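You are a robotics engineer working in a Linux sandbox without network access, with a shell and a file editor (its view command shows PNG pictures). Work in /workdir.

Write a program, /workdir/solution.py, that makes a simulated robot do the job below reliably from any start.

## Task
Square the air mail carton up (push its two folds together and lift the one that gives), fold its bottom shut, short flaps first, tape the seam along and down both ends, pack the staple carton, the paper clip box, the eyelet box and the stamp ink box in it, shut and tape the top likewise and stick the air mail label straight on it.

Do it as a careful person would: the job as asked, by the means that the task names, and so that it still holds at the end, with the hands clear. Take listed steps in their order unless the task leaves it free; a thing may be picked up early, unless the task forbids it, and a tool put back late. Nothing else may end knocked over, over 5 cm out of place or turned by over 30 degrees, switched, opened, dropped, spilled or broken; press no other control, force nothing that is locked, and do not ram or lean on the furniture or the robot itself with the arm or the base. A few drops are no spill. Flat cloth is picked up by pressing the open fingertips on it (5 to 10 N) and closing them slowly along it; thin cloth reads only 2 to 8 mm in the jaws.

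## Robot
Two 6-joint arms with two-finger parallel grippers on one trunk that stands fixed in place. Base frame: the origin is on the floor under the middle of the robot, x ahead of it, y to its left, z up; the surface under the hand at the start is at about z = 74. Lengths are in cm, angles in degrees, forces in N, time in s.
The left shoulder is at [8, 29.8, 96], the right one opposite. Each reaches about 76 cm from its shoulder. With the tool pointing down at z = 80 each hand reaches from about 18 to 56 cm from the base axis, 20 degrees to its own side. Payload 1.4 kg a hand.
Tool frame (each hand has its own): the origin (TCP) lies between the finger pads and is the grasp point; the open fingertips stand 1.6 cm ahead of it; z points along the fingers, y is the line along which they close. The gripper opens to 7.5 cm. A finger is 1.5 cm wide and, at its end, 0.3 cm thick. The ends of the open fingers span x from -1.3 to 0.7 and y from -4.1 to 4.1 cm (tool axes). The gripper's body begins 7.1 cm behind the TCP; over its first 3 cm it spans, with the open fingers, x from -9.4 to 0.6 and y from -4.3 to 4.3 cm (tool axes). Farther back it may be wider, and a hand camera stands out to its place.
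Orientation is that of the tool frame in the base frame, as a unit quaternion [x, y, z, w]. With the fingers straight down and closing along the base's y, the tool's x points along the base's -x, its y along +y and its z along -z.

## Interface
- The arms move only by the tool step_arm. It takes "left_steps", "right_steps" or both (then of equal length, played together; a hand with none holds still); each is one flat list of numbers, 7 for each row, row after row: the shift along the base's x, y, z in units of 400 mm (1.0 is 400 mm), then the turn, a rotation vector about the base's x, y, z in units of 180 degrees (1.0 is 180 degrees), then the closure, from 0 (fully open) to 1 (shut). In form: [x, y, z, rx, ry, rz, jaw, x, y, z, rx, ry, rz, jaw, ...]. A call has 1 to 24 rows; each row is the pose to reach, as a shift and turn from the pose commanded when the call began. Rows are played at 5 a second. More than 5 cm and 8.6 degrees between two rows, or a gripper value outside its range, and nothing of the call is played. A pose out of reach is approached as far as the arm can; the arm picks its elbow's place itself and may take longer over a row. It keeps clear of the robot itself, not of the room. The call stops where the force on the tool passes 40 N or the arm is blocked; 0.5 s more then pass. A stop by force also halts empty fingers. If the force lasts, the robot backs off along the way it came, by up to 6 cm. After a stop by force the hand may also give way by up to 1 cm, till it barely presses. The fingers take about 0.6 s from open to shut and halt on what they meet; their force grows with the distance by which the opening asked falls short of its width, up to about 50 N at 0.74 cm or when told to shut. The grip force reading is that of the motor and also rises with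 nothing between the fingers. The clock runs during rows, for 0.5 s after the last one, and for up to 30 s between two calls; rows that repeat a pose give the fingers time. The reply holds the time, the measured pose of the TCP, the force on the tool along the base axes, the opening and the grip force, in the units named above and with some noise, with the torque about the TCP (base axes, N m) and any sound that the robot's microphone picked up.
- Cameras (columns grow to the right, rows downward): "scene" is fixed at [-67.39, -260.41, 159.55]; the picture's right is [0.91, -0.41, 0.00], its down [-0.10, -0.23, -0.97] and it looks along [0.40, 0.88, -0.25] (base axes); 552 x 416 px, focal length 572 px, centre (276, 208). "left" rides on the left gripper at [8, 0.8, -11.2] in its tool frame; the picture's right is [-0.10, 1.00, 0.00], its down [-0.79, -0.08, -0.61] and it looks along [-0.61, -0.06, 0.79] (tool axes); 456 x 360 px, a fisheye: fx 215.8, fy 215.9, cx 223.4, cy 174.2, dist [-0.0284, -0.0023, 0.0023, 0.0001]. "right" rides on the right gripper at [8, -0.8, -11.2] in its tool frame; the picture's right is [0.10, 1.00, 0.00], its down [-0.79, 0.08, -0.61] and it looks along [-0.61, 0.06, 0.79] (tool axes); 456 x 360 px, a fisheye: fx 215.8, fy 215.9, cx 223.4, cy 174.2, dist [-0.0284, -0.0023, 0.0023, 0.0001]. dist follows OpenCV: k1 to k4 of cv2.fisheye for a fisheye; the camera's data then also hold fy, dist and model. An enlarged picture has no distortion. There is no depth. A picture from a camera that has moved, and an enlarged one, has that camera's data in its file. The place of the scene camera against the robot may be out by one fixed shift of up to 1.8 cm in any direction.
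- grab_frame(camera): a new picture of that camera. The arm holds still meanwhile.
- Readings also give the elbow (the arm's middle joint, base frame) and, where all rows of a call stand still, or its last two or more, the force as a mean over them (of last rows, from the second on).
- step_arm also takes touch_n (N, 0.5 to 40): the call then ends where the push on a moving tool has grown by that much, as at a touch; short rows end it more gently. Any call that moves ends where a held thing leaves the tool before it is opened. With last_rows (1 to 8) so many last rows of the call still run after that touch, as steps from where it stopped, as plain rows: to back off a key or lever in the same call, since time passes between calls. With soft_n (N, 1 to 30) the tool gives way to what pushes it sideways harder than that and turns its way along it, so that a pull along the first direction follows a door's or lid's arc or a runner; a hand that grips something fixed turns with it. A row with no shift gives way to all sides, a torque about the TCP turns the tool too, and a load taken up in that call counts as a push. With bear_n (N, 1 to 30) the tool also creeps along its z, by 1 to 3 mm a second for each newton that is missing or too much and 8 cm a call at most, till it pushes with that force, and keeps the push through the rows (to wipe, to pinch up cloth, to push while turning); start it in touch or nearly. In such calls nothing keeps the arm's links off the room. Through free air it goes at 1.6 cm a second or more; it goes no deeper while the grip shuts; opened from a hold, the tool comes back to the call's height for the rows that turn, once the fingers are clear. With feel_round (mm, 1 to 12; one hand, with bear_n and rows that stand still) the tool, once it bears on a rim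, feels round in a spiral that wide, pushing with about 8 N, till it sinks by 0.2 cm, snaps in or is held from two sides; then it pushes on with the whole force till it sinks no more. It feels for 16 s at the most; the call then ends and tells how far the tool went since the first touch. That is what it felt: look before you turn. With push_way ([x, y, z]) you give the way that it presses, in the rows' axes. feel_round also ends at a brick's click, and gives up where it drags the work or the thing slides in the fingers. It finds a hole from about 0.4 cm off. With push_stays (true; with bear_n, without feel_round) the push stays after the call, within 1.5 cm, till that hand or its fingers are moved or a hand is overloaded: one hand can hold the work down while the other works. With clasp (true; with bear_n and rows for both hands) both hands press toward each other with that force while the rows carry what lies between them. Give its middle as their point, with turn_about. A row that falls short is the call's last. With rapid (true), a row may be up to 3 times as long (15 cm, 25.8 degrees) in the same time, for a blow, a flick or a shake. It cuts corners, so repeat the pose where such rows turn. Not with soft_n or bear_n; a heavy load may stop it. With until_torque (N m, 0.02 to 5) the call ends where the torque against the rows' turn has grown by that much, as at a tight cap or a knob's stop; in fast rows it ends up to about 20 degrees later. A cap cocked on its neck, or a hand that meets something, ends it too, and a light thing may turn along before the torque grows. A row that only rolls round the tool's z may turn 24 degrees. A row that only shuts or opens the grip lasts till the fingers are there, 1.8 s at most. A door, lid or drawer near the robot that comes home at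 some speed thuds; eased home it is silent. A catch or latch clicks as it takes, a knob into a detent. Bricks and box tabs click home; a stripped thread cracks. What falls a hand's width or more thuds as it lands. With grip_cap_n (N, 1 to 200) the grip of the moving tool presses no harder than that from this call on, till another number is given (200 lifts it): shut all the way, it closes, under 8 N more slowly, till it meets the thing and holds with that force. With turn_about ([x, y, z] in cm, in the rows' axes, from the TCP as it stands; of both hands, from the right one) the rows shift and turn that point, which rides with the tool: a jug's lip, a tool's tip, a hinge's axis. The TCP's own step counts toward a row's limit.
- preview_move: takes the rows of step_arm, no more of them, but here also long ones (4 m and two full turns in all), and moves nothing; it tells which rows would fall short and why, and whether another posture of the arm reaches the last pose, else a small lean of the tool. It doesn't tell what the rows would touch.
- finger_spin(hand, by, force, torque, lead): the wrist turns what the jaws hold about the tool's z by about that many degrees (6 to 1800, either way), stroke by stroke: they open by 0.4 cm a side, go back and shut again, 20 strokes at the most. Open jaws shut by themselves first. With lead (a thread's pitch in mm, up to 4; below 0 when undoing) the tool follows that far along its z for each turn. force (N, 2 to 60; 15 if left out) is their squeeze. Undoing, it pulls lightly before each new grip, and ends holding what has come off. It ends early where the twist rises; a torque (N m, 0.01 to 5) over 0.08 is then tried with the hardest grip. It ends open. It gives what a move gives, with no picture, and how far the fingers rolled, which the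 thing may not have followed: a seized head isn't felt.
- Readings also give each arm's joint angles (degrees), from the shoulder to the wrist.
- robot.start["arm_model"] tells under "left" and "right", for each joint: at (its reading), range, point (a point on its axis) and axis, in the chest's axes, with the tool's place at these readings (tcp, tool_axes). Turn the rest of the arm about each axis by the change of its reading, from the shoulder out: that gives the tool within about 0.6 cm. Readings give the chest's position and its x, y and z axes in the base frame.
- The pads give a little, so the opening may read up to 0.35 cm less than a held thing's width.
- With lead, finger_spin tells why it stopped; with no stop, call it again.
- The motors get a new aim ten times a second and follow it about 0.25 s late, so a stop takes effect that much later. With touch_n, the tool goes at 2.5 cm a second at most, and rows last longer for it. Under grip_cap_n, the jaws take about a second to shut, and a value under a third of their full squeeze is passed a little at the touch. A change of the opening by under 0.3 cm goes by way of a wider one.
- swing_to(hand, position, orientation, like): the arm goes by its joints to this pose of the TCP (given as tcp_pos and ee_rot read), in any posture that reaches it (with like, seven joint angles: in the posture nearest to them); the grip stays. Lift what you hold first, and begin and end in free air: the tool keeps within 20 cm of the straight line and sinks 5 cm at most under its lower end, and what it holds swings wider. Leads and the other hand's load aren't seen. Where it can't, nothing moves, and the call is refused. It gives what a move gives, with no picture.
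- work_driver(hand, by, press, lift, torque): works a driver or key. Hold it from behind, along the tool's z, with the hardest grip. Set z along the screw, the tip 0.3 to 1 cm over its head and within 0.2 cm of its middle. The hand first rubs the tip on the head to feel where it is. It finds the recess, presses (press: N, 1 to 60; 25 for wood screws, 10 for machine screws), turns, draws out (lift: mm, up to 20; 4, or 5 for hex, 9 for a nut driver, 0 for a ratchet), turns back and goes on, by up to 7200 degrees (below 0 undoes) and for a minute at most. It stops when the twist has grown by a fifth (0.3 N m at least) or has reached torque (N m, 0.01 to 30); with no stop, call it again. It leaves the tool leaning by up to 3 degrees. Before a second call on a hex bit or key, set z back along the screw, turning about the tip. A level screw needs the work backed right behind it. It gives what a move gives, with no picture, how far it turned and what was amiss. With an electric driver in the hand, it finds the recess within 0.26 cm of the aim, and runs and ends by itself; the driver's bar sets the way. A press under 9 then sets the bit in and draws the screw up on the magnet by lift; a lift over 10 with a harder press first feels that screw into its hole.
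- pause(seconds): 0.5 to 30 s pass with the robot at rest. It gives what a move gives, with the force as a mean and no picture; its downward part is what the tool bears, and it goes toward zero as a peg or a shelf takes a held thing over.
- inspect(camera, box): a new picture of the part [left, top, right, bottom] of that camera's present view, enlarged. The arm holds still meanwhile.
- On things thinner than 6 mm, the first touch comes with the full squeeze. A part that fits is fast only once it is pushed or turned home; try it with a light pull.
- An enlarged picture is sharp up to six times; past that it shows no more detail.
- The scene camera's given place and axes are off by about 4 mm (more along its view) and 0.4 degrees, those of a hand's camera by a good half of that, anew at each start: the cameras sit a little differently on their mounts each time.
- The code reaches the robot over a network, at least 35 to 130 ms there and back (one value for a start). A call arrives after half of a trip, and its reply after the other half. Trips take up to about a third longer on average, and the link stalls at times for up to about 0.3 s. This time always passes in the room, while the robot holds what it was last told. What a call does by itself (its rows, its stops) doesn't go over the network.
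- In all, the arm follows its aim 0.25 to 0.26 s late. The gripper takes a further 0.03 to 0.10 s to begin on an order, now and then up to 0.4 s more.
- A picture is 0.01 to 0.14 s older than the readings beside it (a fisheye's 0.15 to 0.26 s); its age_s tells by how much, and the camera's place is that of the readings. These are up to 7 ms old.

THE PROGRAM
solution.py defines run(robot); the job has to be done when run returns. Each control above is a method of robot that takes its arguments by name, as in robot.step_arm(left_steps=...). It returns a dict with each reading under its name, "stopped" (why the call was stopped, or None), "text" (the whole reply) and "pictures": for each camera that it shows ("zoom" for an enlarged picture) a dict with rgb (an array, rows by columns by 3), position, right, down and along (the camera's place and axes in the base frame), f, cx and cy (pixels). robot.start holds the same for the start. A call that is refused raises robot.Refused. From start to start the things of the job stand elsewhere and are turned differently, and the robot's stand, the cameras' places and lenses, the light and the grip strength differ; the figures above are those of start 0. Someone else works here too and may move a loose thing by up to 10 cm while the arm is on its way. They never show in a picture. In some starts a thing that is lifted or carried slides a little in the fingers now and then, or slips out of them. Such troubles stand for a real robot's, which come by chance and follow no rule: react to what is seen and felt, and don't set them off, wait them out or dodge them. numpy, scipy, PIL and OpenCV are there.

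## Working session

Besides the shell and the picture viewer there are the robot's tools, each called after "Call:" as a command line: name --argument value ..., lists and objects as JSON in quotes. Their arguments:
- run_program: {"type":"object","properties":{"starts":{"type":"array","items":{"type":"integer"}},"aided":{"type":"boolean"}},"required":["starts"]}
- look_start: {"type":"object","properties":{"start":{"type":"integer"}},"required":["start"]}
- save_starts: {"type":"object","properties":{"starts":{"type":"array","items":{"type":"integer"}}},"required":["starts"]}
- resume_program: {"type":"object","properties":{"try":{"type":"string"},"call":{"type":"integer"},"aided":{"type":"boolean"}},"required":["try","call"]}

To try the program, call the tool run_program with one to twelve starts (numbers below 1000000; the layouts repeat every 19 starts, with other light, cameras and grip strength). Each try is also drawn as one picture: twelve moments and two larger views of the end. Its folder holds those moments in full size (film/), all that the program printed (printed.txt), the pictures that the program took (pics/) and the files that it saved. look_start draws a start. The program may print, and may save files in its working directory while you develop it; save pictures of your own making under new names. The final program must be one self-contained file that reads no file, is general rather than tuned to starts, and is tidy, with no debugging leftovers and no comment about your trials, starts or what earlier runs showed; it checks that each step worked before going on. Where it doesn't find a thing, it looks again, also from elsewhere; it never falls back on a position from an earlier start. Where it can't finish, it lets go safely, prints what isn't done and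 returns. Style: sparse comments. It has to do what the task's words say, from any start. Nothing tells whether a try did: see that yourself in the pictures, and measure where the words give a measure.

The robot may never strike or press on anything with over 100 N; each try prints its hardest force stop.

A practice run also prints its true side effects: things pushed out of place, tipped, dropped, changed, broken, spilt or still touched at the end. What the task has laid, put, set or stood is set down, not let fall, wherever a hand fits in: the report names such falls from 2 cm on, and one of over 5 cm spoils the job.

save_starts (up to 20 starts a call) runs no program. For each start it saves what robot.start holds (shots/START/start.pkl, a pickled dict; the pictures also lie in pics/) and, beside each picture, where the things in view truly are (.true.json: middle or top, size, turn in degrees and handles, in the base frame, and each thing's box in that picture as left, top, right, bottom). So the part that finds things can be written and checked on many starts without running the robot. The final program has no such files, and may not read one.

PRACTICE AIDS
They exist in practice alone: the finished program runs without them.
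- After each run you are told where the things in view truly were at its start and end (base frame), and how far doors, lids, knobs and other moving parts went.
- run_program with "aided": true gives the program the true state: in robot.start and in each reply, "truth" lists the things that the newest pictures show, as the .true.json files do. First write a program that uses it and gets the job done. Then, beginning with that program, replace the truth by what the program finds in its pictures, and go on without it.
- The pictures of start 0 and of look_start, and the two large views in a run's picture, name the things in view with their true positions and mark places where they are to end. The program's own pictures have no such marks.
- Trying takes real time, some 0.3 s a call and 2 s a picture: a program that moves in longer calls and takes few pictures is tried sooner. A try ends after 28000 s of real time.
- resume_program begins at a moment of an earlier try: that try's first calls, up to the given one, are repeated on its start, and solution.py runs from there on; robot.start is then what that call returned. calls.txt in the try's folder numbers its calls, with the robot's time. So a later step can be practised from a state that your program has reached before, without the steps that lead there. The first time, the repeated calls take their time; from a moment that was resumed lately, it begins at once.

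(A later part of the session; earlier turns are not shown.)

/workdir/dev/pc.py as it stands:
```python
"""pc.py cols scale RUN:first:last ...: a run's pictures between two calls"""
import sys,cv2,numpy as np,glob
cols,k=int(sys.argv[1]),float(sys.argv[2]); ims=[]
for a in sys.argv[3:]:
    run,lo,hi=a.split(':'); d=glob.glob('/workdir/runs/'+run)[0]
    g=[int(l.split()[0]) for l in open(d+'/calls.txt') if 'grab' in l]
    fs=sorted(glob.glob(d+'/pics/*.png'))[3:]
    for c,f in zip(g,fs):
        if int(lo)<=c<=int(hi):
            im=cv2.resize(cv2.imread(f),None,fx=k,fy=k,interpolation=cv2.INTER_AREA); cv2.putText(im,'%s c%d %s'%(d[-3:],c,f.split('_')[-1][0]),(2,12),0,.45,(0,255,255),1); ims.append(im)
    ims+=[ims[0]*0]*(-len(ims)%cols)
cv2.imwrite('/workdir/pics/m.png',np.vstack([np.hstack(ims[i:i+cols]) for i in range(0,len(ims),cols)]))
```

```bash
cd /workdir && ls runs/069_start225/film; cat src/b_things.py; cat src/i_tape.py
```

```text
00_0s.png
01_11s.png
02_26s.png
03_34s.png
04_53s.png
05_64s.png
06_76s.png
07_87s.png
08_97s.png
09_103s.png
10_118s.png
11_127s.png


# ---------------------------------------------------------------- the things, as sets of boxes

LENGTH, WIDTH, CARD, FLAP = 21.0, 14.0, 0.38, 7.1
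ROLL, LEANING = vec(-10.65, 5.95, 0), rot(Y, 28)
BOXES = {"staple carton": ("green", (7.5, 4.5, 3.0)), "stamp ink box": ("purple", (8.5, 3.4, 3.4)),
         "paper clip box": ("red", (7.0, 5.0, 2.4)), "eyelet box": ("yellow", (5.5, 4.0, 2.8))}


def box(middle, size, R=np.eye(3)):
    """A box as the 3 x 4 map of the cube from -1 to 1."""
    return np.column_stack([R * np.array(size) / 2, middle])


def drum(middle, radius, height, count):
    half = np.pi / count / 2
    return [box(middle, (2 * radius * np.cos(half), 2 * radius * np.sin(half), height), rot(Z, 180 * k / count))
            for k in range(count)]


def carton_boxes(shape):
    """x runs along the seam, z from the bottom to the top.

    Shape: the corners' angle, then the angles of the bottom and of the top flaps, long and short by turns."""
    a, b = vec(-LENGTH / 2, -WIDTH / 2, 0), vec(LENGTH / 2, -WIDTH / 2, 0)
    side = WIDTH * flat(180 - shape[0])
    corners = [a, b, b + side, a + side]
    boxes = []
    for k in range(4):
        along = corners[(k + 1) % 4] - corners[k]
        length = np.linalg.norm(along)
        along = along / length
        out, hinge = vec(along[1], -along[0], 0), 4.65 if k % 2 else 5.05
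        middle = corners[k] + along * length / 2 + out * CARD / 2
        boxes.append(box(middle, (length + 0.3, CARD, 2 * hinge), np.column_stack([along, out, Z])))
        for up, angle in ((-Z, shape[1 + k]), (Z, shape[5 + k])):
            c, s = np.cos(np.radians(angle)), np.sin(np.radians(angle))
            way = c * up - s * out
            boxes.append(box(middle + hinge * up + way * FLAP / 2, (length - 0.2, CARD, FLAP),
                             np.column_stack([along, c * out + s * up, way])))
    return boxes


def gun_boxes(_):
    """Roll, handle and nose. The origin is the roller's middle; x runs from the handle to it and y toward the roll."""
    return drum(ROLL, 5.5, 4.8, 10) + [box((-23.0, 3.15, -0.25), (12.95, 1.9, 2.7)), box((-4, 2.8, 0), (11, 3, 4.8), rot(Z, -35))]


class Thing:
    """A pose, a shape that sets its boxes, the first boxes' colours, and points whose colours tell it from other things.

    It counts as seen where the share "sure" of each colour's outline is found. Its sides are the ways in which it may lie."""

    def __init__(self, build, colours, sure=1.0, shape=(), probes=(), sides=()):
        self.build, self.colours, self.sure, self.probes, self.sides = build, np.array(colours), sure, probes, sides
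        self.pose, self.shape = Pose(), np.array(shape, float)

    def at(self, pose=None, shape=None):
        thing = copy.copy(self)
        thing.pose, thing.shape = pose or self.pose, np.array(self.shape if shape is None else shape, float)
        return thing

    def boxes(self):
        boxes = self.pose.R @ np.array(self.build(self.shape))
        boxes[:, :, 3] += self.pose.p
        return boxes

    def stepped(self, step):
        return self.at(Pose(self.pose.p + step[:3], turn(step[3:6]) @ self.pose.R), self.shape + step[6:])


def lattice(xs, ys, zs):
    return np.array(list(itertools.product(xs, ys, zs)), float)


def small_box(name):
    (colour, (length, width, height)), sides = BOXES[name], []
    for size in ((length, width, height), (length, height, width), (width, height, length)):
        sides.append(Thing(lambda shape: [box((0, 0, shape[2] / 2), shape)], [colour], 0.42, size,
                           [(lattice((-0.4, 0, 0.4), (-0.36, 0.36), (0.3, 0.8)) * size, [colour])], sides))
    return sides[0]


def on_edge(small):
    return small.shape[2] > small.shape[1] + 0.01


def leans(small):
    return small.pose.R[2, 2] < 0.97


def perched(small):
    return leans(small) or small.pose.p[2] > TABLE + 1


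def grounded(pose):
    return Pose((*pose.p[:2], TABLE), rot(Z, heading(pose.R[:, 0])))


CARTON = Thing(carton_boxes, ["card"] * 12, 0.7, [90] + [0] * 8)
FLAT_CARTON = Thing(carton_boxes, ["card"] * 12, 0.7, [2] + [0] * 8, [
    (lattice((-22, -15, -7, 1, 8), (-6.3,), (-10, -7, 0, 7, 10)), ["card"]),
    (np.vstack([lattice((-27, 13), (-7,), (-9, 0, 9)), lattice((-20, -7, 6), (-7,), (-15, 15))]), ["table"])])
GUN = Thing(gun_boxes, ["card"] * 10 + ["blue"], 0.25, probes=[
    ([ROLL + 2.4 * Z + 4.4 * flat(a) for a in range(0, 360, 60)], ["orange"]),
    ([ROLL + 2.4 * Z + 1.5 * flat(a) for a in range(0, 360, 120)], ["blue"]),
    ([ROLL + 2.4 * Z] + [(x, 3.15, 0) for x in (-28, -26, -24, -21, -19)], ["blue"])])
LABEL = Thing(lambda _: [box((0, 0, 0), (11.4, 7.5, 0.05))], ["white"], 0.55, probes=[
    (lattice((-4.2, 0, 4.2), (-2.6, 0, 2.6), (0,)), ["white"]), (lattice((-7.2, 7.2), (-2.5, 0, 2.5), (0,)), ["dark"]),
    (lattice((-4, 0, 4), (-5.2,), (0,)), ["dark"]), (lattice((-4, 0, 4), (5.2,), (0,)), ["dark"])])
FEEDER = Thing(lambda _: [box((2.6, 0, -3.6), (11.8, 12.0, 7.8))], ["black"])
POSTER = Thing(lambda _: [box(LEANING[:, 2] * 15.5, (0.3, 42.5, 31), LEANING)], ["white"], 0.38, probes=[
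    (lattice((0,), (-19, -10, 0, 10, 19), (1.5, 8, 15)) @ LEANING.T, ["white", "card"]),
    (lattice((0,), (-12, -4, 4, 12), (6, 16, 24)) @ LEANING.T, ["card"]),
    (np.vstack([lattice((-2.5,), (-18, -6, 6, 18), (0,)), lattice((0,), (-24, 24), (0,))]), ["table"])])
POSTER_STAND = Thing(lambda _: [box((12, 0, 6), (11, 42.5, 12))], ["white"])


# ---------------------------------------------------------------- taping

UPENDED = np.column_stack([-Z, -X, Y])
FOOTPRINT = np.pad(lattice((-10.9, 10.9), (-7.4, 7.4), (0,)), ((0, 0), (0, 1)))
WALL, ROLLER, TAIL = 12.15, 1.4, 4.4

# The roller's place along the seam and over the lid, the gun's tilt, and its push along the seam and upward.
BEFORE_WALL = (-15, 5, 5)
FIRST_WALL = ((-14.3, 2, 0), (-14.3, -TAIL, 0), (-WALL, -TAIL, 0), (-WALL, -TAIL, 0, 6), (-WALL, -0.6, 0, 6), (-WALL, 0.4, 0, 2),
              (-12.4, 2.9, 0), (-9.5, 3.2, 5), (-9.5, ROLLER, 8), (-9.5, ROLLER, 8, 0, -6), (-2, ROLLER, 10, 0, -6))
SEAM = ((9.5, ROLLER, 15, 0, -6), (10.5, 1.8, 18), (13, 1.8, 26))
LAST_WALL = [((13, -1.6, tilt), (WALL, -1.6, tilt, -6), (WALL, -TAIL, tilt, -6)) for tilt in (50, 43)]
CUT = [(WALL, back - TAIL, tilt, -4) for back, tilt in ((0, 36), (0, 31), (0.8, 30), (1.6, 28), (2.4, 26))]
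AWAY = ((15, -5.5, 40), (16, 4, 22), (5, 7, 10))


def lid_of(carton):
    return rim_of(carton).shifted(CARD / 2 * Z)


def rolling(lid, grip, along, up, tilt, push=0.0, lift=0.0):
    return lid @ Pose((along, 0, up), rot(Y, tilt) @ UPENDED) @ grip, lid.R @ vec(push, 0, lift)


def straddling(lid, up, force=0.0):
    """The open left fingertips on both long flaps, near the seam's last end."""
    return tip(lid @ (6.5, 0, up), leaning(heading(lid.R[:, 0]), 42)), -force * Z


def pinning(lid, up, force=0.0):
    """The shut left fingertips on the lid, beside the gun's way."""
    return tip(lid @ (7, -5.6, up), leaning(heading(lid.R[:, 0]) - 45, 55, -45)), -force * Z


def taping_place(bench):
    """Where on the table, and how turned, the carton leaves both arms most room for taping."""
    height, held = lid_of(bench.things["carton"]).p[2], placed(BACKWARD.inv(), GUN_BALLS)
    obstacles, best = bench.room.obstacles(("carton", "gun", "table")), (None, -np.inf)

    def rooms(lid):
        yield clear_of(placed(Pose((*lid.p[:2], TABLE + 1), lid.R), FOOTPRINT), obstacles) + 1
        for left, keys in ((straddling(lid, 0)[0], (FIRST_WALL[1], FIRST_WALL[-1])),
                           (pinning(lid, 0)[0], (SEAM[0], *LAST_WALL[0][::2], CUT[1]))):
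            yield margin("left", left) / 8
            for key in keys:
                pose = rolling(lid, BACKWARD, *key)[0]
                balls = np.vstack([arm_balls("right", pose, 2), placed(pose, held)])
                yield from (margin("right", pose) / 8, clear_of(balls[6:], obstacles), apart(balls, arm_balls("left", left, 3)))
        for h in HANDS:
            pose = herding(h, lid, 3)[0]
            yield from (margin(h, pose) / 5, clear_of(arm_balls(h, pose, OPEN)[6:], obstacles))

    for x, y, yaw in lattice(bench.spot[0] + vec(0, 2, -2, -4, -6), (2, 0, 4, -2, -4), (140, 136, 144, 148)):
        if x >= bench.near + 10:
            lid, least = Pose((x, y, height), rot(Z, yaw)), 3.0
            for room in rooms(lid):
                least = min(least, room)
                if least < best[1] + 0.1:
                    break
            else:
                best = lid, least
    return best[0]


def seat_in_hand(bench):
    """The right hand's grip on the gun as the roll's outline shows it; None if the gun has slid or turned too far."""
    def seat(shape):
        return Pose(shape[:3], rot(Y, shape[3])) @ BACKWARD.inv()

    hand, views = bench.arms.pose("right"), bench.views(["right"], hiding=())
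    roll = Thing(lambda shape: GUN.at(seat(shape)).boxes(), GUN.colours[:-1], 0.7)
    fit = max((Fit([roll.at(hand, (0, 0, 0, pivot))], [(0,) * 6 + (1.5, 0.2, 0.5, 12)], views, FROM_AFAR)
               for pivot in (0, -20, 20, -40)), key=lambda fit: fit.share)
    grip = seat(fit.thing.shape).inv() if fit.sure else BACKWARD
    bench.room.held["right"] = placed(grip.inv(), GUN_BALLS)
    if not grip.near(BACKWARD, 3, 10):
        return None
    return BACKWARD.toward(grip, np.interp(grip.inv().gap(BACKWARD.inv())[0], (1, 2), (0.5, 1)))


def roll_strip(bench, grip):
    """Holds the flaps down and rolls one strip up the first wall, along the seam and down the last."""
    arms = bench.arms

    def lid():
        return lid_of(bench.things["carton"])

    def roll(keys, **options):
        return arms.go("right", [rolling(lid(), grip, *key) for key in keys], hold=1, **options)

    def hold_down():
        arms.go("left", straddling(lid(), 5), speed=10)
        for up, force, opening in ((2.4, 10, OPEN), (1.5, 11, 5), (0.6, 11, 3.2)):
            arms.go("left", straddling(lid(), up, force), speed=4, opening=opening, hold=1)

    def pin():
        arms.go("left", [arms.want["left"], straddling(lid(), 5)], speed=5)
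        arms.go("left", pinning(lid(), 3), opening=0)
        arms.go("left", [pinning(lid(), 0.4), pinning(lid(), 0.4, 10)], speed=3, hold=1)

    arms.point["right"], arms.load["right"] = grip.inv().p, (GUN_WEIGHT * Z, grip.inv() @ GUN_MIDDLE)
    if not bench.hover("carton", lambda: {"left": straddling(lid(), 9)[0]}, OPEN, LOOSE):
        return False
    hold_down()
    note_flaps(bench, LONG, 89)
    bench.see("carton", bench.views(["left"]), (1, 1, 0, 0, 0, 3), 0)
    if not (roll(FIRST_WALL[:2], speed=8) or roll(FIRST_WALL[2:], speed=3)):
        pin()
        slowly = {"speed": 3, "spin": 15}
        if not (roll(SEAM[:1], speed=4) or roll(SEAM[1:] + LAST_WALL[0], **slowly) and roll(LAST_WALL[1], **slowly)):
            for key in CUT:
                if roll([key], speed=4, spin=15) or "snap" in arms.last["text"]:
                    break
            roll(AWAY, speed=8)
    arms.go("left", [arms.want["left"], arms.want["left"].shifted(6 * Z)], speed=8)
    return True


def lay_tape(bench):
    for _ in range(4):
        draw_gun(bench)
        bench.room.travel(left=stance("left", *LOOKOUTS[0]), speed=15, spin=30,
                          right=rolling(lid_of(bench.things["carton"]), BACKWARD, *BEFORE_WALL)[0])
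        bench.arms.wait(1)
        grip = holds(bench, "right", HANDLE) and seat_in_hand(bench)
        rolled = grip and roll_strip(bench, grip)
        bench.room.travel(left=HOME["left"])
        lay_gun(bench, bench.gun_park, grip or BACKWARD)
        if rolled:
            return
        herd(bench, taping_place(bench))
    raise Failed("the tape gun does not stay in the hand")


def taped(bench):
    """Whether the tape's deeper colour shows all along the seam and down both ends."""
    views, lid = bench.look_from(LOOKOUTS[0]), lid_of(bench.things["carton"])
    spots = [(vec(x, 0, 0), Z) for x in range(-9, 10, 3)] + [(vec(10.9 * side, 0, -2.2), side * X) for side in (-1, 1)]

    def warmth(view, points):
        red, _, blue = np.log(view.read(view.rgb, view.pixels(points)[None])[0].T + 0.025)
        return np.median(red - blue)

    def contrast(view, spot, normal):
        points = lid @ (spot + lattice((0,), (-1, 0, 1, -5.4, -4.7, -4, 4, 4.7, 5.4), (0,)))
        seen = unit(view.pose.p - points[1]) @ lid.R @ normal > 0.15 and view.shows(points[:3]).all()
        return warmth(view, points[:3]) - warmth(view, points[3:]) if seen else 0

    return all(max(contrast(view, *spot) for view in views) > 0.17 for spot in spots)


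def tape_shut(bench):
    for _ in range(3):
        herd(bench, taping_place(bench))
        lay_tape(bench)
        shut = check_flaps(bench, LONG).min() > 78
        herd(bench)
        if shut and taped(bench):
            return
    raise Failed("the tape does not hold the seam")
```

```bash
cd /workdir && python3 dev/pc.py 4 0.9 069_start225:27:79 && python3 - <<'E'
import cv2,numpy as np,glob
fs=sorted(glob.glob('/workdir/runs/069_start225/film/*.png'))
ims=[cv2.imread(fs[i]) for i in (4,5,6,7)]
print(ims[0].shape)
cv2.imwrite('/workdir/pics/m2.png',np.vstack([np.hstack(ims[:2]),np.hstack(ims[2:])]))
E
```

```text
(400, 640, 3)
```

View /workdir/pics/m.png

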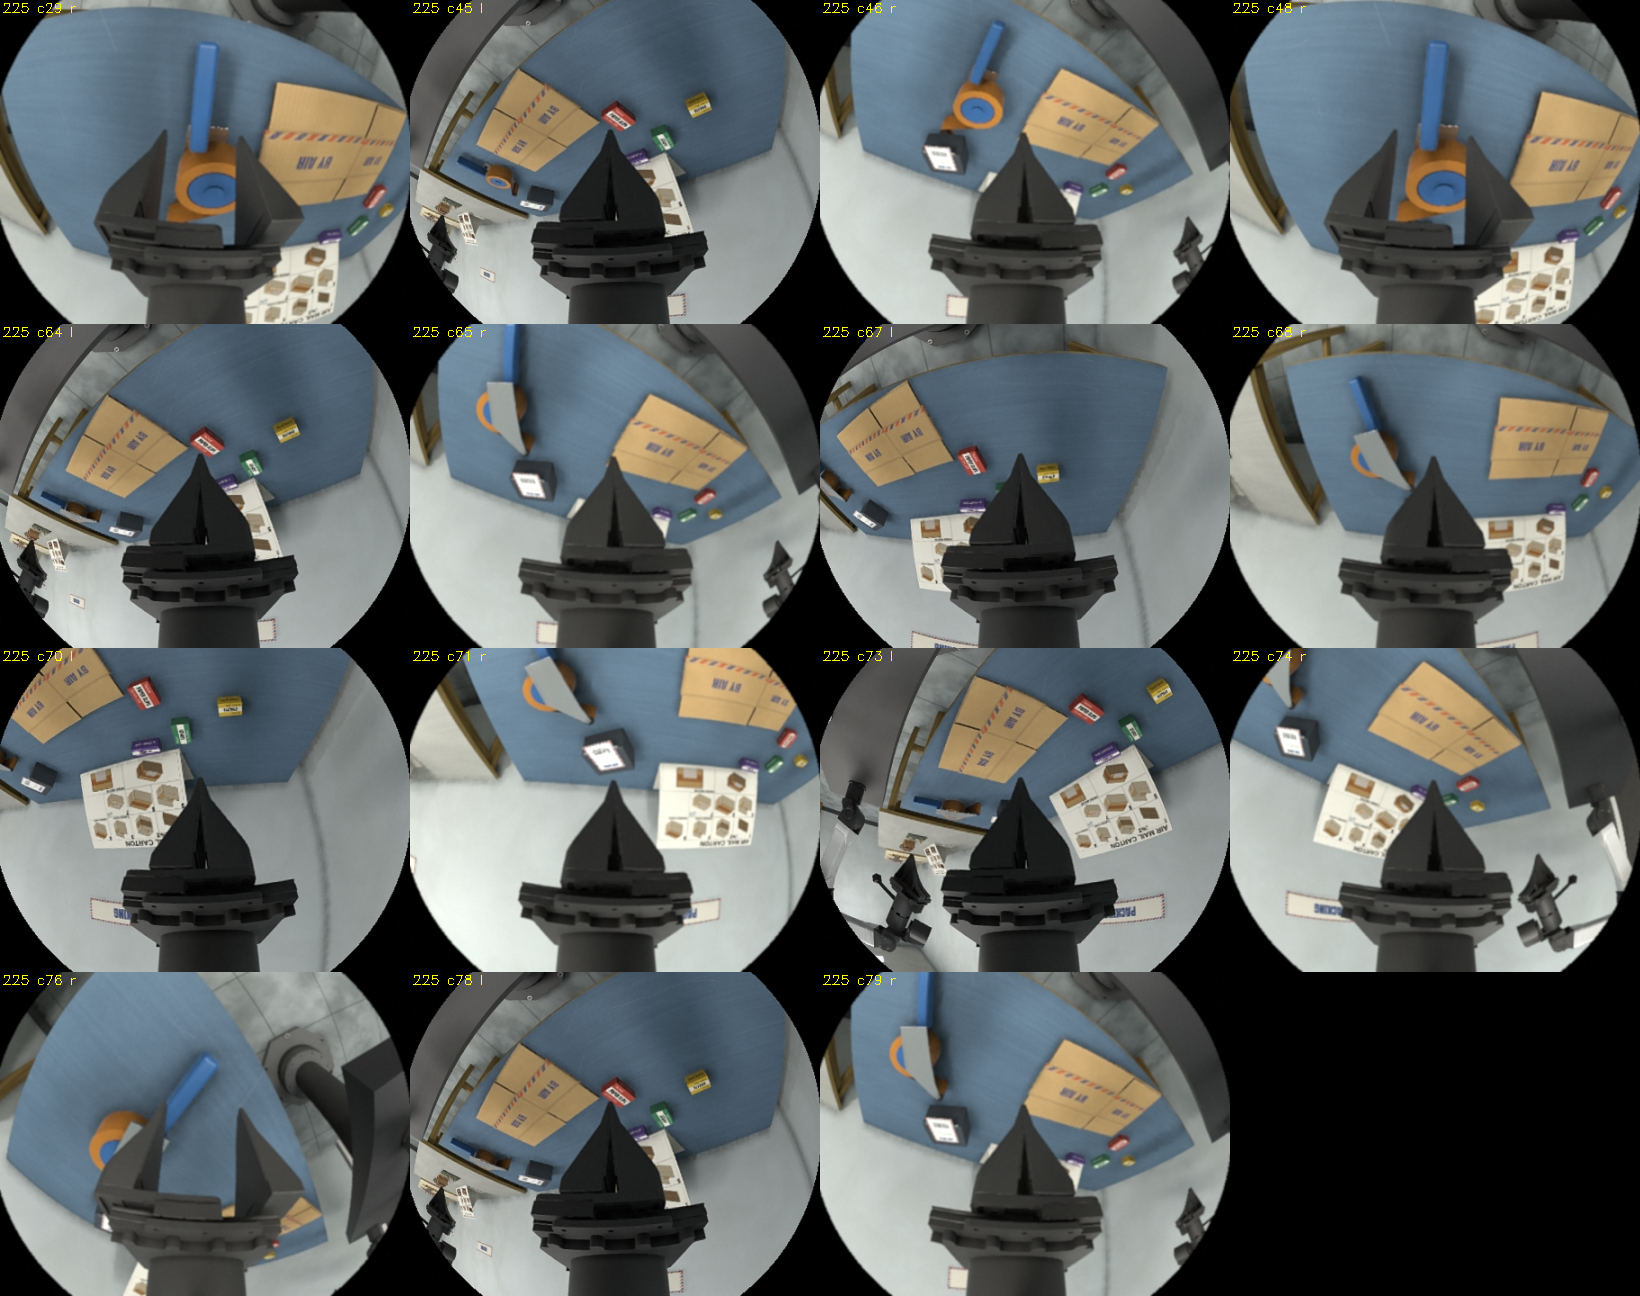

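View /workdir/pics/m2.png

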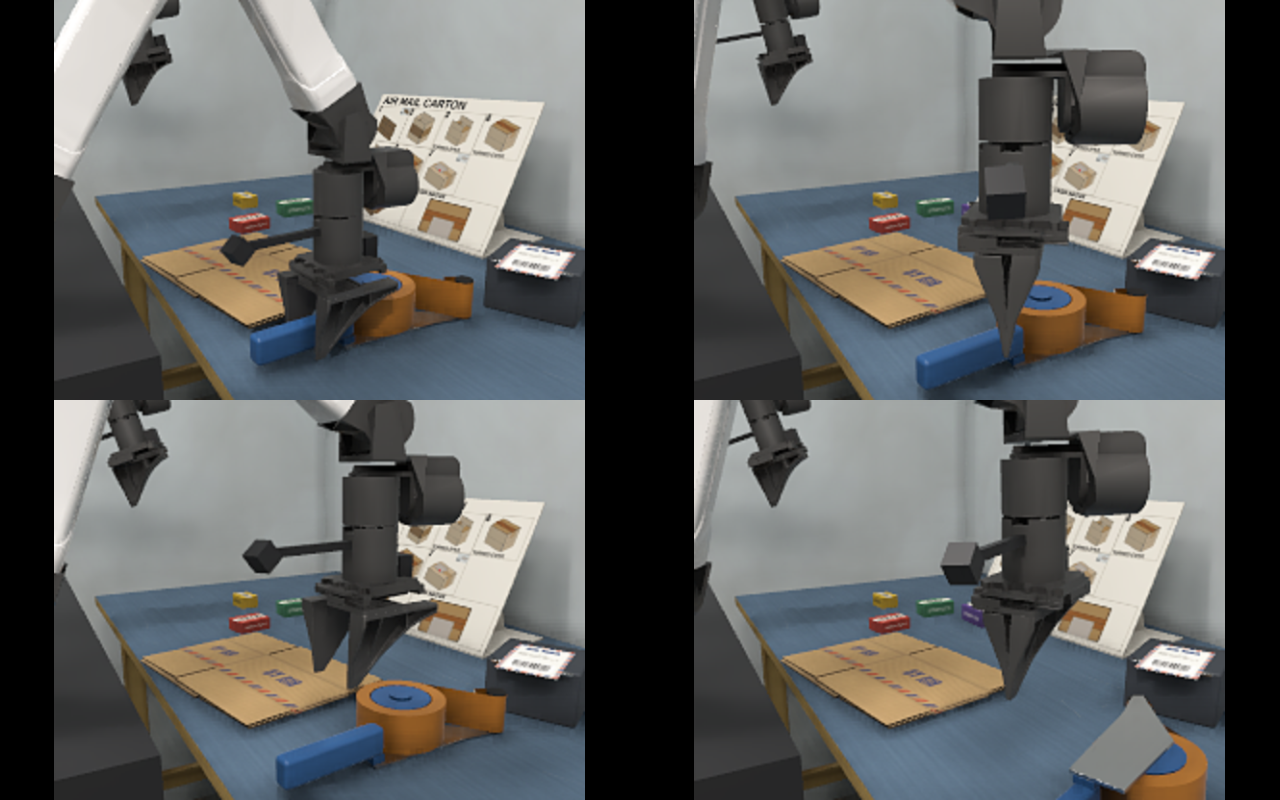

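```bash
cd /workdir && cat > dev/ends.py <<'E'
"""ends.py RUN: the last film frame of each try, cropped"""
import sys,cv2,numpy as np,glob
ims=[]
for d in sorted(glob.glob('/workdir/runs/'+sys.argv[1]+'_*')):
    im=cv2.imread(sorted(glob.glob(d+'/film/*.png'))[-1])[60:400,110:590].copy()
    cv2.putText(im,d.split('start')[-1],(4,18),0,.6,(0,255,255),2); ims.append(im)
ims+=[ims[0]*0]*(-len(ims)%4)
cv2.imwrite('/workdir/pics/ends.png',np.vstack([np.hstack(ims[i:i+4]) for i in range(0,len(ims),4)]))
E
python3 dev/ends.py 069; cat src/c_room.py; cat mk.sh; sed -n 1,60p dev/lab.py
```

```text
# ---------------------------------------------------------------- keeping clear of things

def beads(a, b, radius, count):
    return np.column_stack([np.linspace(a, b, count), np.full(count, radius)])


def placed(pose, balls):
    return np.column_stack([pose @ balls[:, :3], balls[:, 3]])


@functools.cache
def hand_balls(hand, opening):
    """The gripper as balls (x, y, z, radius) in the tool frame; the first six are its camera."""
    balls = [[(8.5, 0.8 * SIDE[hand], -11.9, 1.9)], beads((0, 0, -11.9), (6, 0.8 * SIDE[hand], -11.9), 0.9, 5),
             beads((-4.4, 0, -10), (-4.4, 0, -17), 3.1, 3)]
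    for side in (-1, 0, 1):
        balls.append(beads((-7.8, 2.7 * side, -8.3), (-0.9, 2.7 * side, -8.3), 2.0, 3))
    for side in (-1, 1):
        for z, flare, thick, count in ((1.3, -0.9, 0.3, 2), (0, -1.9, 0.5, 2), (-1.5, -3.1, 0.7, 3), (-3, -4.9, 1.4, 4),
                                       (-4.4, -7.5, 2.1, 4), (-6, -9.3, 3.2, 4)):
            y, r = side * (opening + thick) / 2, max(thick / 2, 0.3)
            balls.append(beads((0.65 - r, y, z), (flare + r, y, z), r, count))
    return np.vstack(balls)


def arm_balls(hand, pose, opening=0.0):
    """The upper arm (six balls), forearm, wrist and gripper as balls in the base frame."""
    _, (_, shoulder, elbow, knuckle, wrist, _), axes = chain(hand, joints(hand, pose)[0])
    bend = knuckle - rot(axes[2], FORE_BEND) @ unit(knuckle - elbow) * 24.5
    return np.vstack([beads(shoulder, elbow, 4.2, 6), beads(bend, knuckle, 3.8, 8),
                      beads(wrist, wrist + 5 * axes[4], 3.5, 3), placed(pose, hand_balls(hand, round(opening, 1)))])


def apart(a, b):
    return (cdist(a[:, :3], b[:, :3]) - a[:, None, 3] - b[:, 3]).min()


def clear_of(balls, boxes):
    half = np.linalg.norm(boxes[:, :, :3], axis=1)
    out = np.abs((balls[:, :3] - boxes[:, None, :, 3]) @ (boxes[:, :, :3] / half[:, None])) - half[:, None]
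    return (np.linalg.norm(np.maximum(out, 0), axis=2) + np.minimum(out.max(axis=2), 0) - balls[:, 3]).min()


def by_joints(hand, poses, count):
    """So many poses, evenly spread along the joints' straight way through the given ones."""
    q = np.array([joints(hand, pose)[0] for pose in poses])
    along = np.cumsum([0, *np.abs(np.diff(q, axis=0) * (1, 1, 1, 0.7, 0.6, 0.4)).max(axis=1) + 1e-6])
    marks = np.linspace(0, along[-1], count + 1)[1:]
    return [chain(hand, row)[0] for row in np.column_stack([np.interp(marks, along, column) for column in q.T])]


def facing(hand, yaw, pitch, swing=0.0, roll=0.0):
    """Tool axes: pitched down from the yaw, swung toward the other hand, and rolled."""
    return rot(Z, yaw) @ rot(Y, pitch) @ rot(Z, -SIDE[hand] * swing) @ frame(X, -Z) @ rot(Z, SIDE[hand] * roll)


def stance(hand, x, y, z, yaw, pitch, swing=0.0, roll=0.0):
    """A pose given for the left hand, mirrored for the right."""
    return Pose((x, SIDE[hand] * y, z), facing(hand, SIDE[hand] * yaw, pitch, swing, roll))


def leaning(yaw, lean, roll=0.0):
    """Tool axes for a hand whose body leans toward the yaw."""
    return down(yaw + 180, lean) @ rot(Z, roll)


HOME = {h: stance(h, 30, 36, 101, 0, 78) for h in HANDS}
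FIXTURES = np.array([box((2, 0, 81.5), (28, 90, 7)), box((-7, 0, 110), (14, 14, 50))])
BERTH = box((2, 0, 81.5), (30, 92, 9))
NOTHING = np.zeros((0, 4))


class Room:
    """What stands about, and how the hands get past it."""

    def __init__(self, arms):
        self.arms, self.things = arms, {}
        self.held, self.halfway = {h: NOTHING for h in HANDS}, dict(HOME)
        self.fixed = {"table": [box((50, 0, 78), (64, 200, 8))], "walls": [box((56, 0, 95), (2, 200, 60), LEANING)]}

    def obstacles(self, but=()):
        boxes = {**self.fixed, **{name: thing.boxes() for name, thing in self.things.items()}}
        return np.concatenate([FIXTURES] + [boxes[name] for name in boxes if name not in but])

    def balls(self, hand, pose, opening=None):
        opening = self.arms.opening[hand] if opening is None else opening
        return np.vstack([arm_balls(hand, pose, opening), placed(pose, self.held[hand])])

    def gap(self, hand, pose, obstacles, opening=None):
        balls = self.balls(hand, pose, opening)
        return min(clear_of(balls[6:], obstacles), apart(balls[17:], balls[:6]) - 1)

    def ease(self, hand, path, obstacles, opening=None):
        """The least room that the hand has on this path: to things in cm, to its joints' stops in 8 degrees."""
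        poses = [w[0] if isinstance(w, tuple) else w for w in path]
        least = min(margin(hand, pose) for pose in poses) / 8
        return least if least < 0 else min(least, *(self.gap(hand, pose, obstacles, opening) for pose in poses))

    def easiest(self, hand, options, path, but=(), opening=None, enough=2.5, also=()):
        """The first option whose path has room enough, or else the one with most, and its room."""
        obstacles, best = np.array([*self.obstacles(but), *also]), (None, -np.inf)
        for option in options:
            ease = self.ease(hand, path(option), obstacles, opening)
            if ease > best[1] + 0.05:
                best = option, ease
            if ease >= enough:
                break
        return best

    def ways(self, hand, goal, opening, slack):
        """Ways to the goal that keep clear of the room, the simplest first."""
        start, obstacles = self.arms.want[hand], self.obstacles()
        ends = [(pose, self.gap(hand, pose, obstacles, opening) - 0.3, margin(hand, pose)) for pose in (start, goal)]
        least = min(8, ends[0][2] - 1, ends[1][2] - 1) - 3 * slack

        def free(pose):
            wanted = min(3.0, *(gap + 0.25 * pose.gap(end)[0] for end, gap, _ in ends)) - slack
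            return margin(hand, pose) > least and self.gap(hand, pose, obstacles, opening) > wanted

        def offs(pose):
            near = [pose.shifted(by) for by in (7 * Z, 13 * Z, -7 * pose.R[:, 2], 8 * SIDE[hand] * Y + 5 * Z)]
            return [[]] + [[off] for off in near if all(free(p) for p in by_joints(hand, [pose, off], 3))]

        pairs = [(a, b) for a in offs(start) for b in offs(goal)]
        vias = sorted((a + middle + b for a, b in pairs for middle in ([], [self.halfway[hand]])), key=len)
        dice = np.random.default_rng(0)
        between = (joints(hand, start)[0] + joints(hand, goal)[0]) / 2
        for k in range(len(vias) + 150):
            if k >= len(vias):
                a, b = pairs[dice.integers(len(pairs))]
                q = np.clip(between + dice.normal((0, -15, 0, -10, 0, 0), (25, 15, 20, 25, 25, 30)), *LIMITS.T)
                vias.append(a + [chain(hand, q)[0]] + b)
            if all(free(pose) for pose in vias[k]):
                way = by_joints(hand, [start] + vias[k] + [goal], 20)
                if all(free(way[i]) for i in np.argsort(np.arange(20) * 7 % 20)):
                    yield way

    def travel(self, left=None, right=None, opening=None, **options):
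        """Takes the hands to these poses through free air, by another way if they are stopped."""
        goals = {h: goal for h, goal in zip(HANDS, (left, right)) if goal is not None}
        asked = opening if isinstance(opening, dict) else {h: opening for h in goals}
        for skip in range(3):
            moves = next(filter(None, (self.route(goals, asked, skip, slack) for slack in (0, 0.8, 1.6, 2.4))), None)
            if not moves:
                raise Failed("there is no free way for the hands")
            if not any(self.arms.move(**paths, opening=asked, **options) for paths in moves):
                for h in goals:
                    if self.arms.astray(h) and not len(self.held[h]):
                        self.arms.regain(h)
                return
        raise Failed("the hands are held up on their way")

    def route(self, goals, asked, skip, slack):
        """The moves, of both hands at once or of one after the other, that keep the arms apart."""
        arms = self.arms
        wide = {h: max(arms.opening[h], asked.get(h) or 0) for h in HANDS}
        finders = {h: itertools.islice(self.ways(h, goals[h], wide[h], slack), skip, None) if h in goals
                   else iter([[arms.want[h]]]) for h in HANDS}
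        first = {h: self.balls(h, arms.want[h], wide[h]) for h in HANDS}
        last = {h: self.balls(h, goals.get(h, arms.want[h]), wide[h]) for h in HANDS}
        wanted = min(2.5, apart(*first.values()) - 0.3, apart(*last.values()) - 0.3) - slack / 2
        found = {h: [] for h in HANDS}
        for _ in range(12):
            for h in HANDS:
                found[h] += [(way, [self.balls(h, p, wide[h]) for p in way]) for way in itertools.islice(finders[h], 1)]
            for (way_l, balls_l), (way_r, balls_r) in itertools.product(found["left"], found["right"]):
                left, right = {"left": way_l}, {"right": way_r}
                for moves, pairs in (
                        ([left | right], zip(balls_l, balls_r)),
                        ([left, right], [(b, first["right"]) for b in balls_l] + [(last["left"], b) for b in balls_r]),
                        ([right, left], [(first["left"], b) for b in balls_r] + [(b, last["right"]) for b in balls_l])):
                    if (len(moves) > 1 or len(goals) > 1) and all(apart(a, b) > wanted for a, b in pairs):
                        return [paths for paths in moves if paths.keys() <= goals.keys()]
        return None
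#!/bin/bash
# usage: mk.sh files...  -> solution.py = src/[a-y]*.py + dev aids + the files
cd /workdir; cat src/[a-y]*.py src/z_dev.py "$@" > solution.py; python3 -m py_compile solution.py && echo built
LAB0 = [None]
def lab_state(b, tag):
    A = b.arms; T = A.robot.fresh; l, f = T.get("air mail label"), T.get("label feeder"); L = LAB0[0]
    def rel(t): return t and fmt(L.inv() @ t["centre"]) + " y%.0f t%.0f" % (wrap(t["yaw"] + 90 - heading(L.R[:, 0])), t.get("tilt", 0))
    log("   LAB %s tip%s want%s label %s feeder %s w%.2f g%.0f F%s" % (tag, fmt(L.inv() @ A.tip("right"), 2), fmt(L.inv() @ (A.want["right"] @ TIP), 2), rel(l), rel(f), A.width("right"), A.last["right_grasp_force"], fmt(A.force("right"), 0)))

def shots(b, tag):
    snap(LAB0[0] @ (-3, 0, 0), 22, tag)
    v = b.views(["right"])[0]
    cv2.imwrite("h_%03d_%s.png" % (b.arms.robot.n, tag), v.rgb[:, :, ::-1])

def prepare(robot):
    spy = Spy(robot); b = Bench(spy); SCENE[0] = robot.start["pictures"]["scene"]; BENCH[0] = b
    b.survey()
    for n in b.things: report(b, n)
    choose_spots(b); b.room.travel(**HOME); b.gun_park = parking_place(b); move_gun(b, b.gun_park); b.room.travel(right=HOME["right"])
    b.flat = b.things["carton"]
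    b.things["carton"] = CARTON.at(Pose((*b.spot[:2], 79.2), rot(Z, 90)), [90] * 9)
    checkpoint(b, 1)
    return b

def grip_name(g):
    z = g.R[:, 2]
    return "pitch %.0f skew %.0f roll %s" % (np.degrees(np.arcsin(-z[2])), heading(z), "camL" if g.R[1, 0] > 0 else "camR")
```

View /workdir/pics/ends.png

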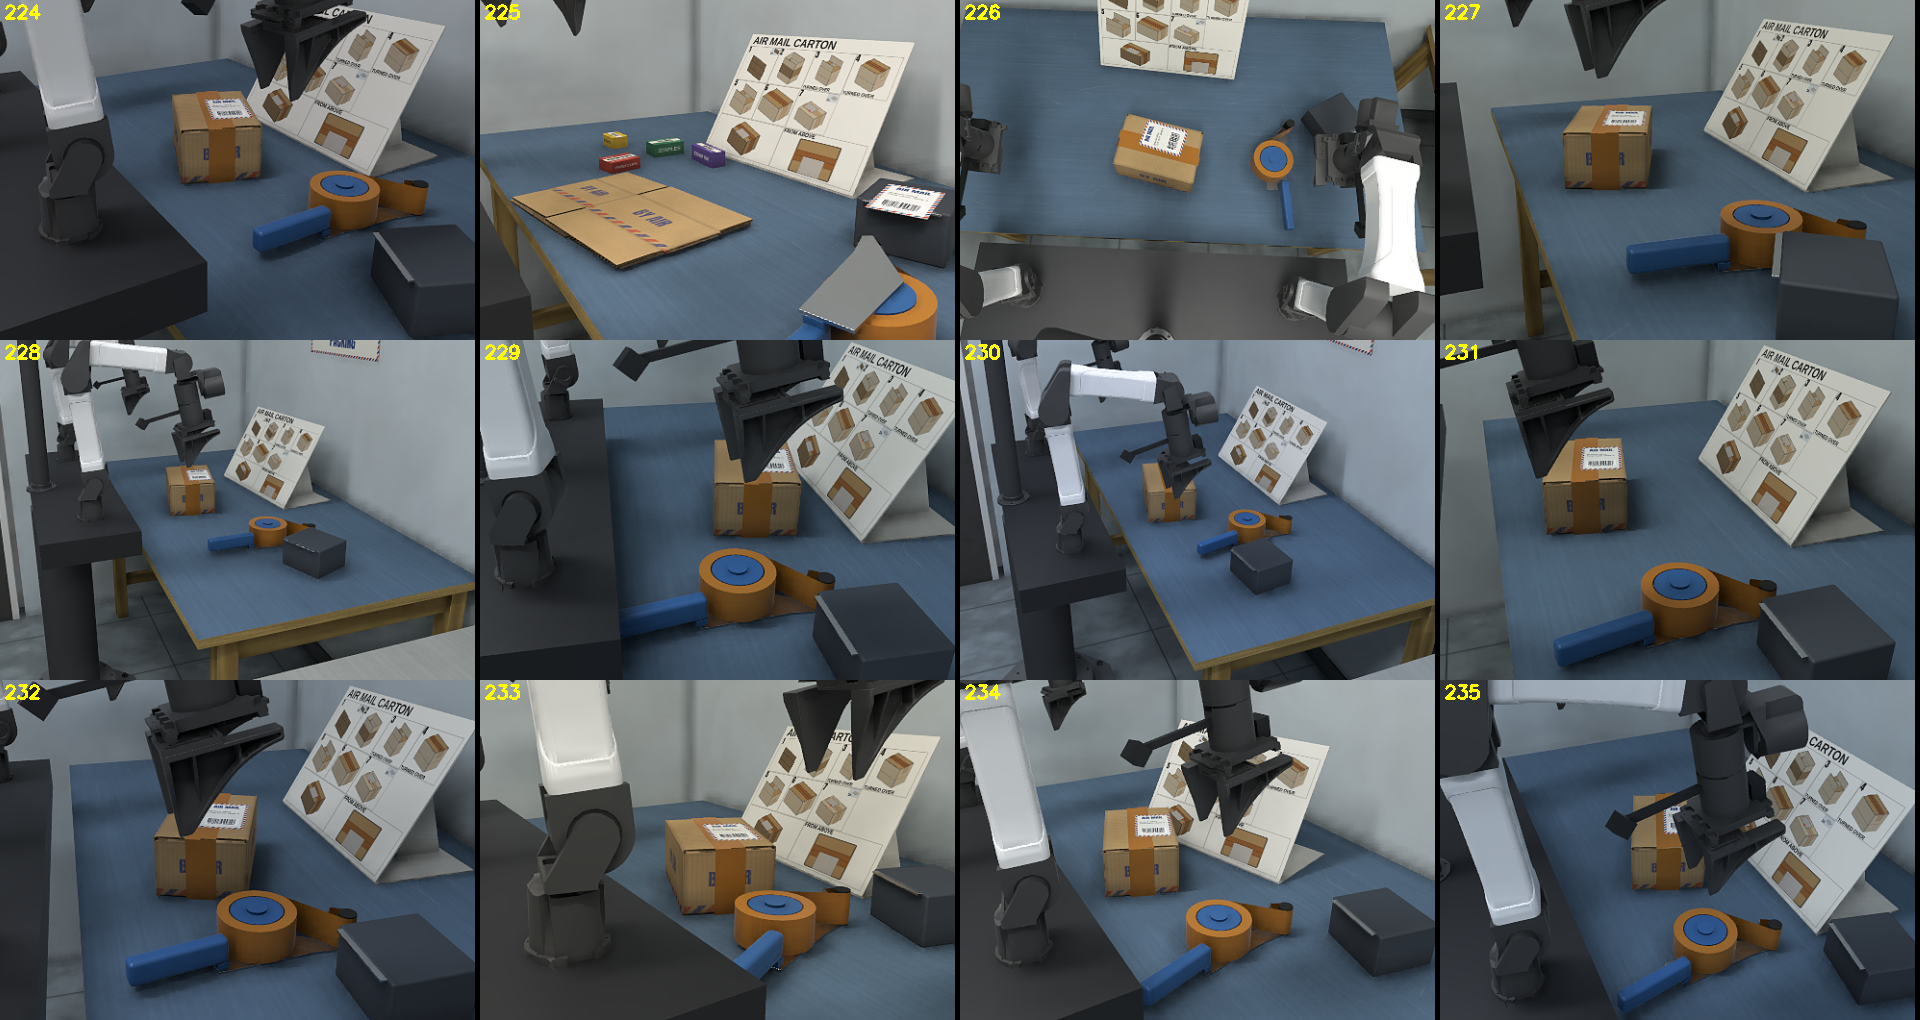

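```bash
cd /workdir
cp -r src dev/src_v4_final; cat dev/rs.py | cut -c1-220; echo ------; cat dev/dry.py | cut -c1-200 | head -50; echo -----; cut -c1-160 src/z_dev.py | grep -n "^def \|^class \|^[A-Z]"
```

```text
# replay the survey offline from a run's own pictures:  python dev/rs.py RUN...
import json
exec(open('/workdir/dev/sv.py').read())
def pic(f):
    d=json.load(open(f[:-4]+'.json')); d['rgb']=cv2.imread(f)[:,:,::-1].copy(); return d
_S=pickle.load(open('/workdir/shots/0/start.pkl','rb'))
_A=Arms(Bot(_S)); MOUNTS=Eyes(_A).mounts
def replay(run):
    fs=sorted(glob.glob('/workdir/runs/%s/pics/[0-9]*.png'%run))
    start=dict(_S,pictures={c:pic('/workdir/runs/%s/pics/000_%s.png'%(run,c)) for c in ('left','right','scene')})
    A=Arms(Bot(start)); E=Eyes(A); E.mounts=MOUNTS
    fs=[f for f in fs if not f.split('/')[-1].startswith('000') and f.endswith(('left.png','right.png'))]
    pairs=[]; i=0
    while i+1<len(fs) and len(pairs)<25:
        if fs[i].endswith('left.png') and fs[i+1].endswith('right.png'):
            while i+2<len(fs) and fs[i+2].endswith('right.png'): fs.pop(i+1)
            pairs.append(fs[i:i+2]); i+=2
        else: i+=1
    def make(pair):
        vs=[]
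        for f,h in zip(pair,HANDS):
            v=View(pic(f),E.casts[h]); v.hand,v.tool=h,v.pose@E.mounts[h].inv(); vs.append(v)
        for v,o in zip(vs,vs[::-1]):
            v.others=arm_balls(o.hand,A.flaws[o.hand].true(o.tool),0.0)+(0,0,0,1); v.fingers=hand_balls(v.hand,0.0)[6:]+(0,0,0,.6)
        return [E.righted(v) for v in vs]
    b=Bench.__new__(Bench); b.arms,b.eyes,b.room=A,E,Room(A); b.things=b.room.things
    it=iter(pairs); b.V=[]
    def look(place):
        vs=make(next(it)); b.V+=vs; return vs
    b.look_from=look; b.FS=[]
    _f=Eyes.calibrate
    def cal(s,*a):
        f=_f(s,*a); b.FS.append(f)
        if len(b.FS)==2 and b.once: raise StopIteration
        return f
    Eyes.calibrate=cal; b.once=True
    try: b.survey()
    except (Failed,StopIteration) as e: pass
    finally: Eyes.calibrate=_f
    return b
if __name__=='__main__':
    for run in sys.argv[1:]:
        b=replay(run); f=b.FS[-1]
        print(run,f.sure,np.array(f.shares),np.array(f.counts),np.array(b.eyes.casts['left']),np.array(b.eyes.casts['right']),flush=True)
------
"""Geometry dry run: perfect arms, vision stubbed. Prints the tightest spots of each step.  dry.py last layouts..."""
import os,sys
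os.makedirs('/tmp/dry_start%d'%os.getpid(),exist_ok=True); os.chdir('/tmp/dry_start%d'%os.getpid())
exec(open('/workdir/dev/sv.py').read()); exec(compile(open('/workdir/src/z_dev.py').read(),'z_dev','exec'))
from scipy.spatial.transform import Rotation as Ro
class Fake:
    class Refused(Exception): pass
    def __init__(s,start): s.start=start; s.s=dict(start,text='',stopped=None); s.n=0; s.t=0
    def step_arm(s,**k):
        for h in HANDS:
            if h+'_steps' in k:
                r=np.array(k[h+'_steps']).reshape(-1,7); n=len(r); assert n<=24
                s.s[h+'_gripper_width']=7.5*(1-r[-1,6]) or HELD[h]
        s.t+=n/5+.6; s.n+=1
        return dict(s.s)
    def pause(s,seconds): s.t+=seconds; s.n+=1; return dict(s.s)
HELD={'left':4.0,'right':2.0}
worst={}
SNAPS.clear()
def dry_move(self,left=None,right=None,**k):
    who=caller().split(':')[0] if not os.environ.get('LINES') else caller()
    trav='travel' in (sys._getframe(1).f_code.co_name,sys._getframe(2).f_code.co_name)
    start=dict(self.want); why=_move(self,left,right,**k); b=BENCH[0]
    paths={h:[w[0] if isinstance(w,tuple) else w for w in (p if isinstance(p,list) else [p])] for h,p in zip(HANDS,(left,right)) if p is not None}
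    if trav: paths={h:p[-1:] for h,p in paths.items()}
    obs={**b.room.fixed,**{n:t.boxes() for n,t in b.things.items() if n!='carton'},'robot':FIXTURES}
    def note(what,v,lim):
        if v<lim: worst[who,what]=min(worst.get((who,what),99),v)
    for i in range(max(map(len,paths.values()))):
        now={h:paths[h][min(i,len(paths[h])-1)] if h in paths else self.want[h] for h in HANDS}
        balls={h:b.room.balls(h,now[h]) for h in HANDS}
        note('arms',apart(*balls.values()),1.5)
        for h in paths:
            if 'carton' in b.things and not who.startswith('put_in'): note(h[0]+'-armcarton',clear_of(balls[h][6:26],b.things['carton'].boxes()),.8)
            note(h[0]+'-margin',margin(h,now[h]),float(os.environ.get('M',10)))
            for n,o in obs.items():
                if who.split(':')[0] in ('take_up','let_go','put_in','drag_box','set_down','open_flat','slide_flat') and (n=='table' or n in b.things and np.linalg.norm(b.things[n].pose@((-21,3,0) if 
                note(h[0]+'-'+n.split()[0],clear_of(balls[h][6:],np.array(o)),1.5)
    return why
Arms.move=dry_move
Arms.pose=lambda s,h: s.want[h] if hasattr(s,'want') else s.flaws[h].true(s.read(h))
Bench.see,Bench.seek=_see,_seek
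class FakeFit:
    trust = 1
    sure=True; share=1.0
def locate(thing,spread,views,*a):
    f=FakeFit(); f.thing=thing
    n=sum(len(v.outline(thing.colours,thing.boxes())[0]) for v in views)
    g=sys._getframe(1)
    while g.f_code.co_name in ('see','seek','hover','<genexpr>'): g=g.f_back
-----
6:LOG = open("log.txt", "a", buffering=1)
7:START = int(os.getcwd().split("start")[-1].split("_")[0]) if "start" in os.getcwd() else -1
8:BENCH = [None]
11:def log(*a):
15:def fmt(v, n=1):
19:def caller():
25:class Spy:
52:Arms.force = lambda self, hand: np.array(self.last.get(hand + "_mean force", self.last[hand + "_force"]))
55:def state(A, tag="", hands=HANDS):
64:def angles(A):
70:def spy_move(self, left=None, right=None, **k):
77:Arms.move = spy_move
80:def true_pose(A, name, thing):
103:FITS = []
105:def spy_fit(self, *a, **k):
107:Fit.__init__ = spy_fit
110:def draw(v, things, reach=4, k=1.5):
120:def keep(tag, views, things):
127:def report(b, name, extra=""):
138:def spy_see(self, name, views, *a, **k):
144:Bench.see = spy_see
147:def spy_seek(self, name, *a, **k):
156:Bench.seek = spy_seek
160:def spy_view(self, hand, held=NOTHING):
166:Eyes.view = spy_view
169:def true_gun(A, G0):
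181:def seat_in_hand(b):
189:def sits_well(b, name, grip):
194:def check_flaps(b, pair):
199:def in_carton(b, name, views):
205:def taped(b):
210:def probed(views, spots, R, probes):
216:SNAPS = {"roll": 45, "lay_label": 32, "put_in": 45, "hold_down": 45}
219:def snap(at, size=50, name="s"):
228:SCENE = [None]
229:KINDS = {"carton": CARTON, "gun": GUN, "label": LABEL, "poster": POSTER, **{n: small_box(n) for n in BOXES}}
232:def pack(o):
240:def unpack(o):
250:def checkpoint(b, k):
257:def restore(spy, path):
265:def dev_run(robot, last=99, resume=None):
```

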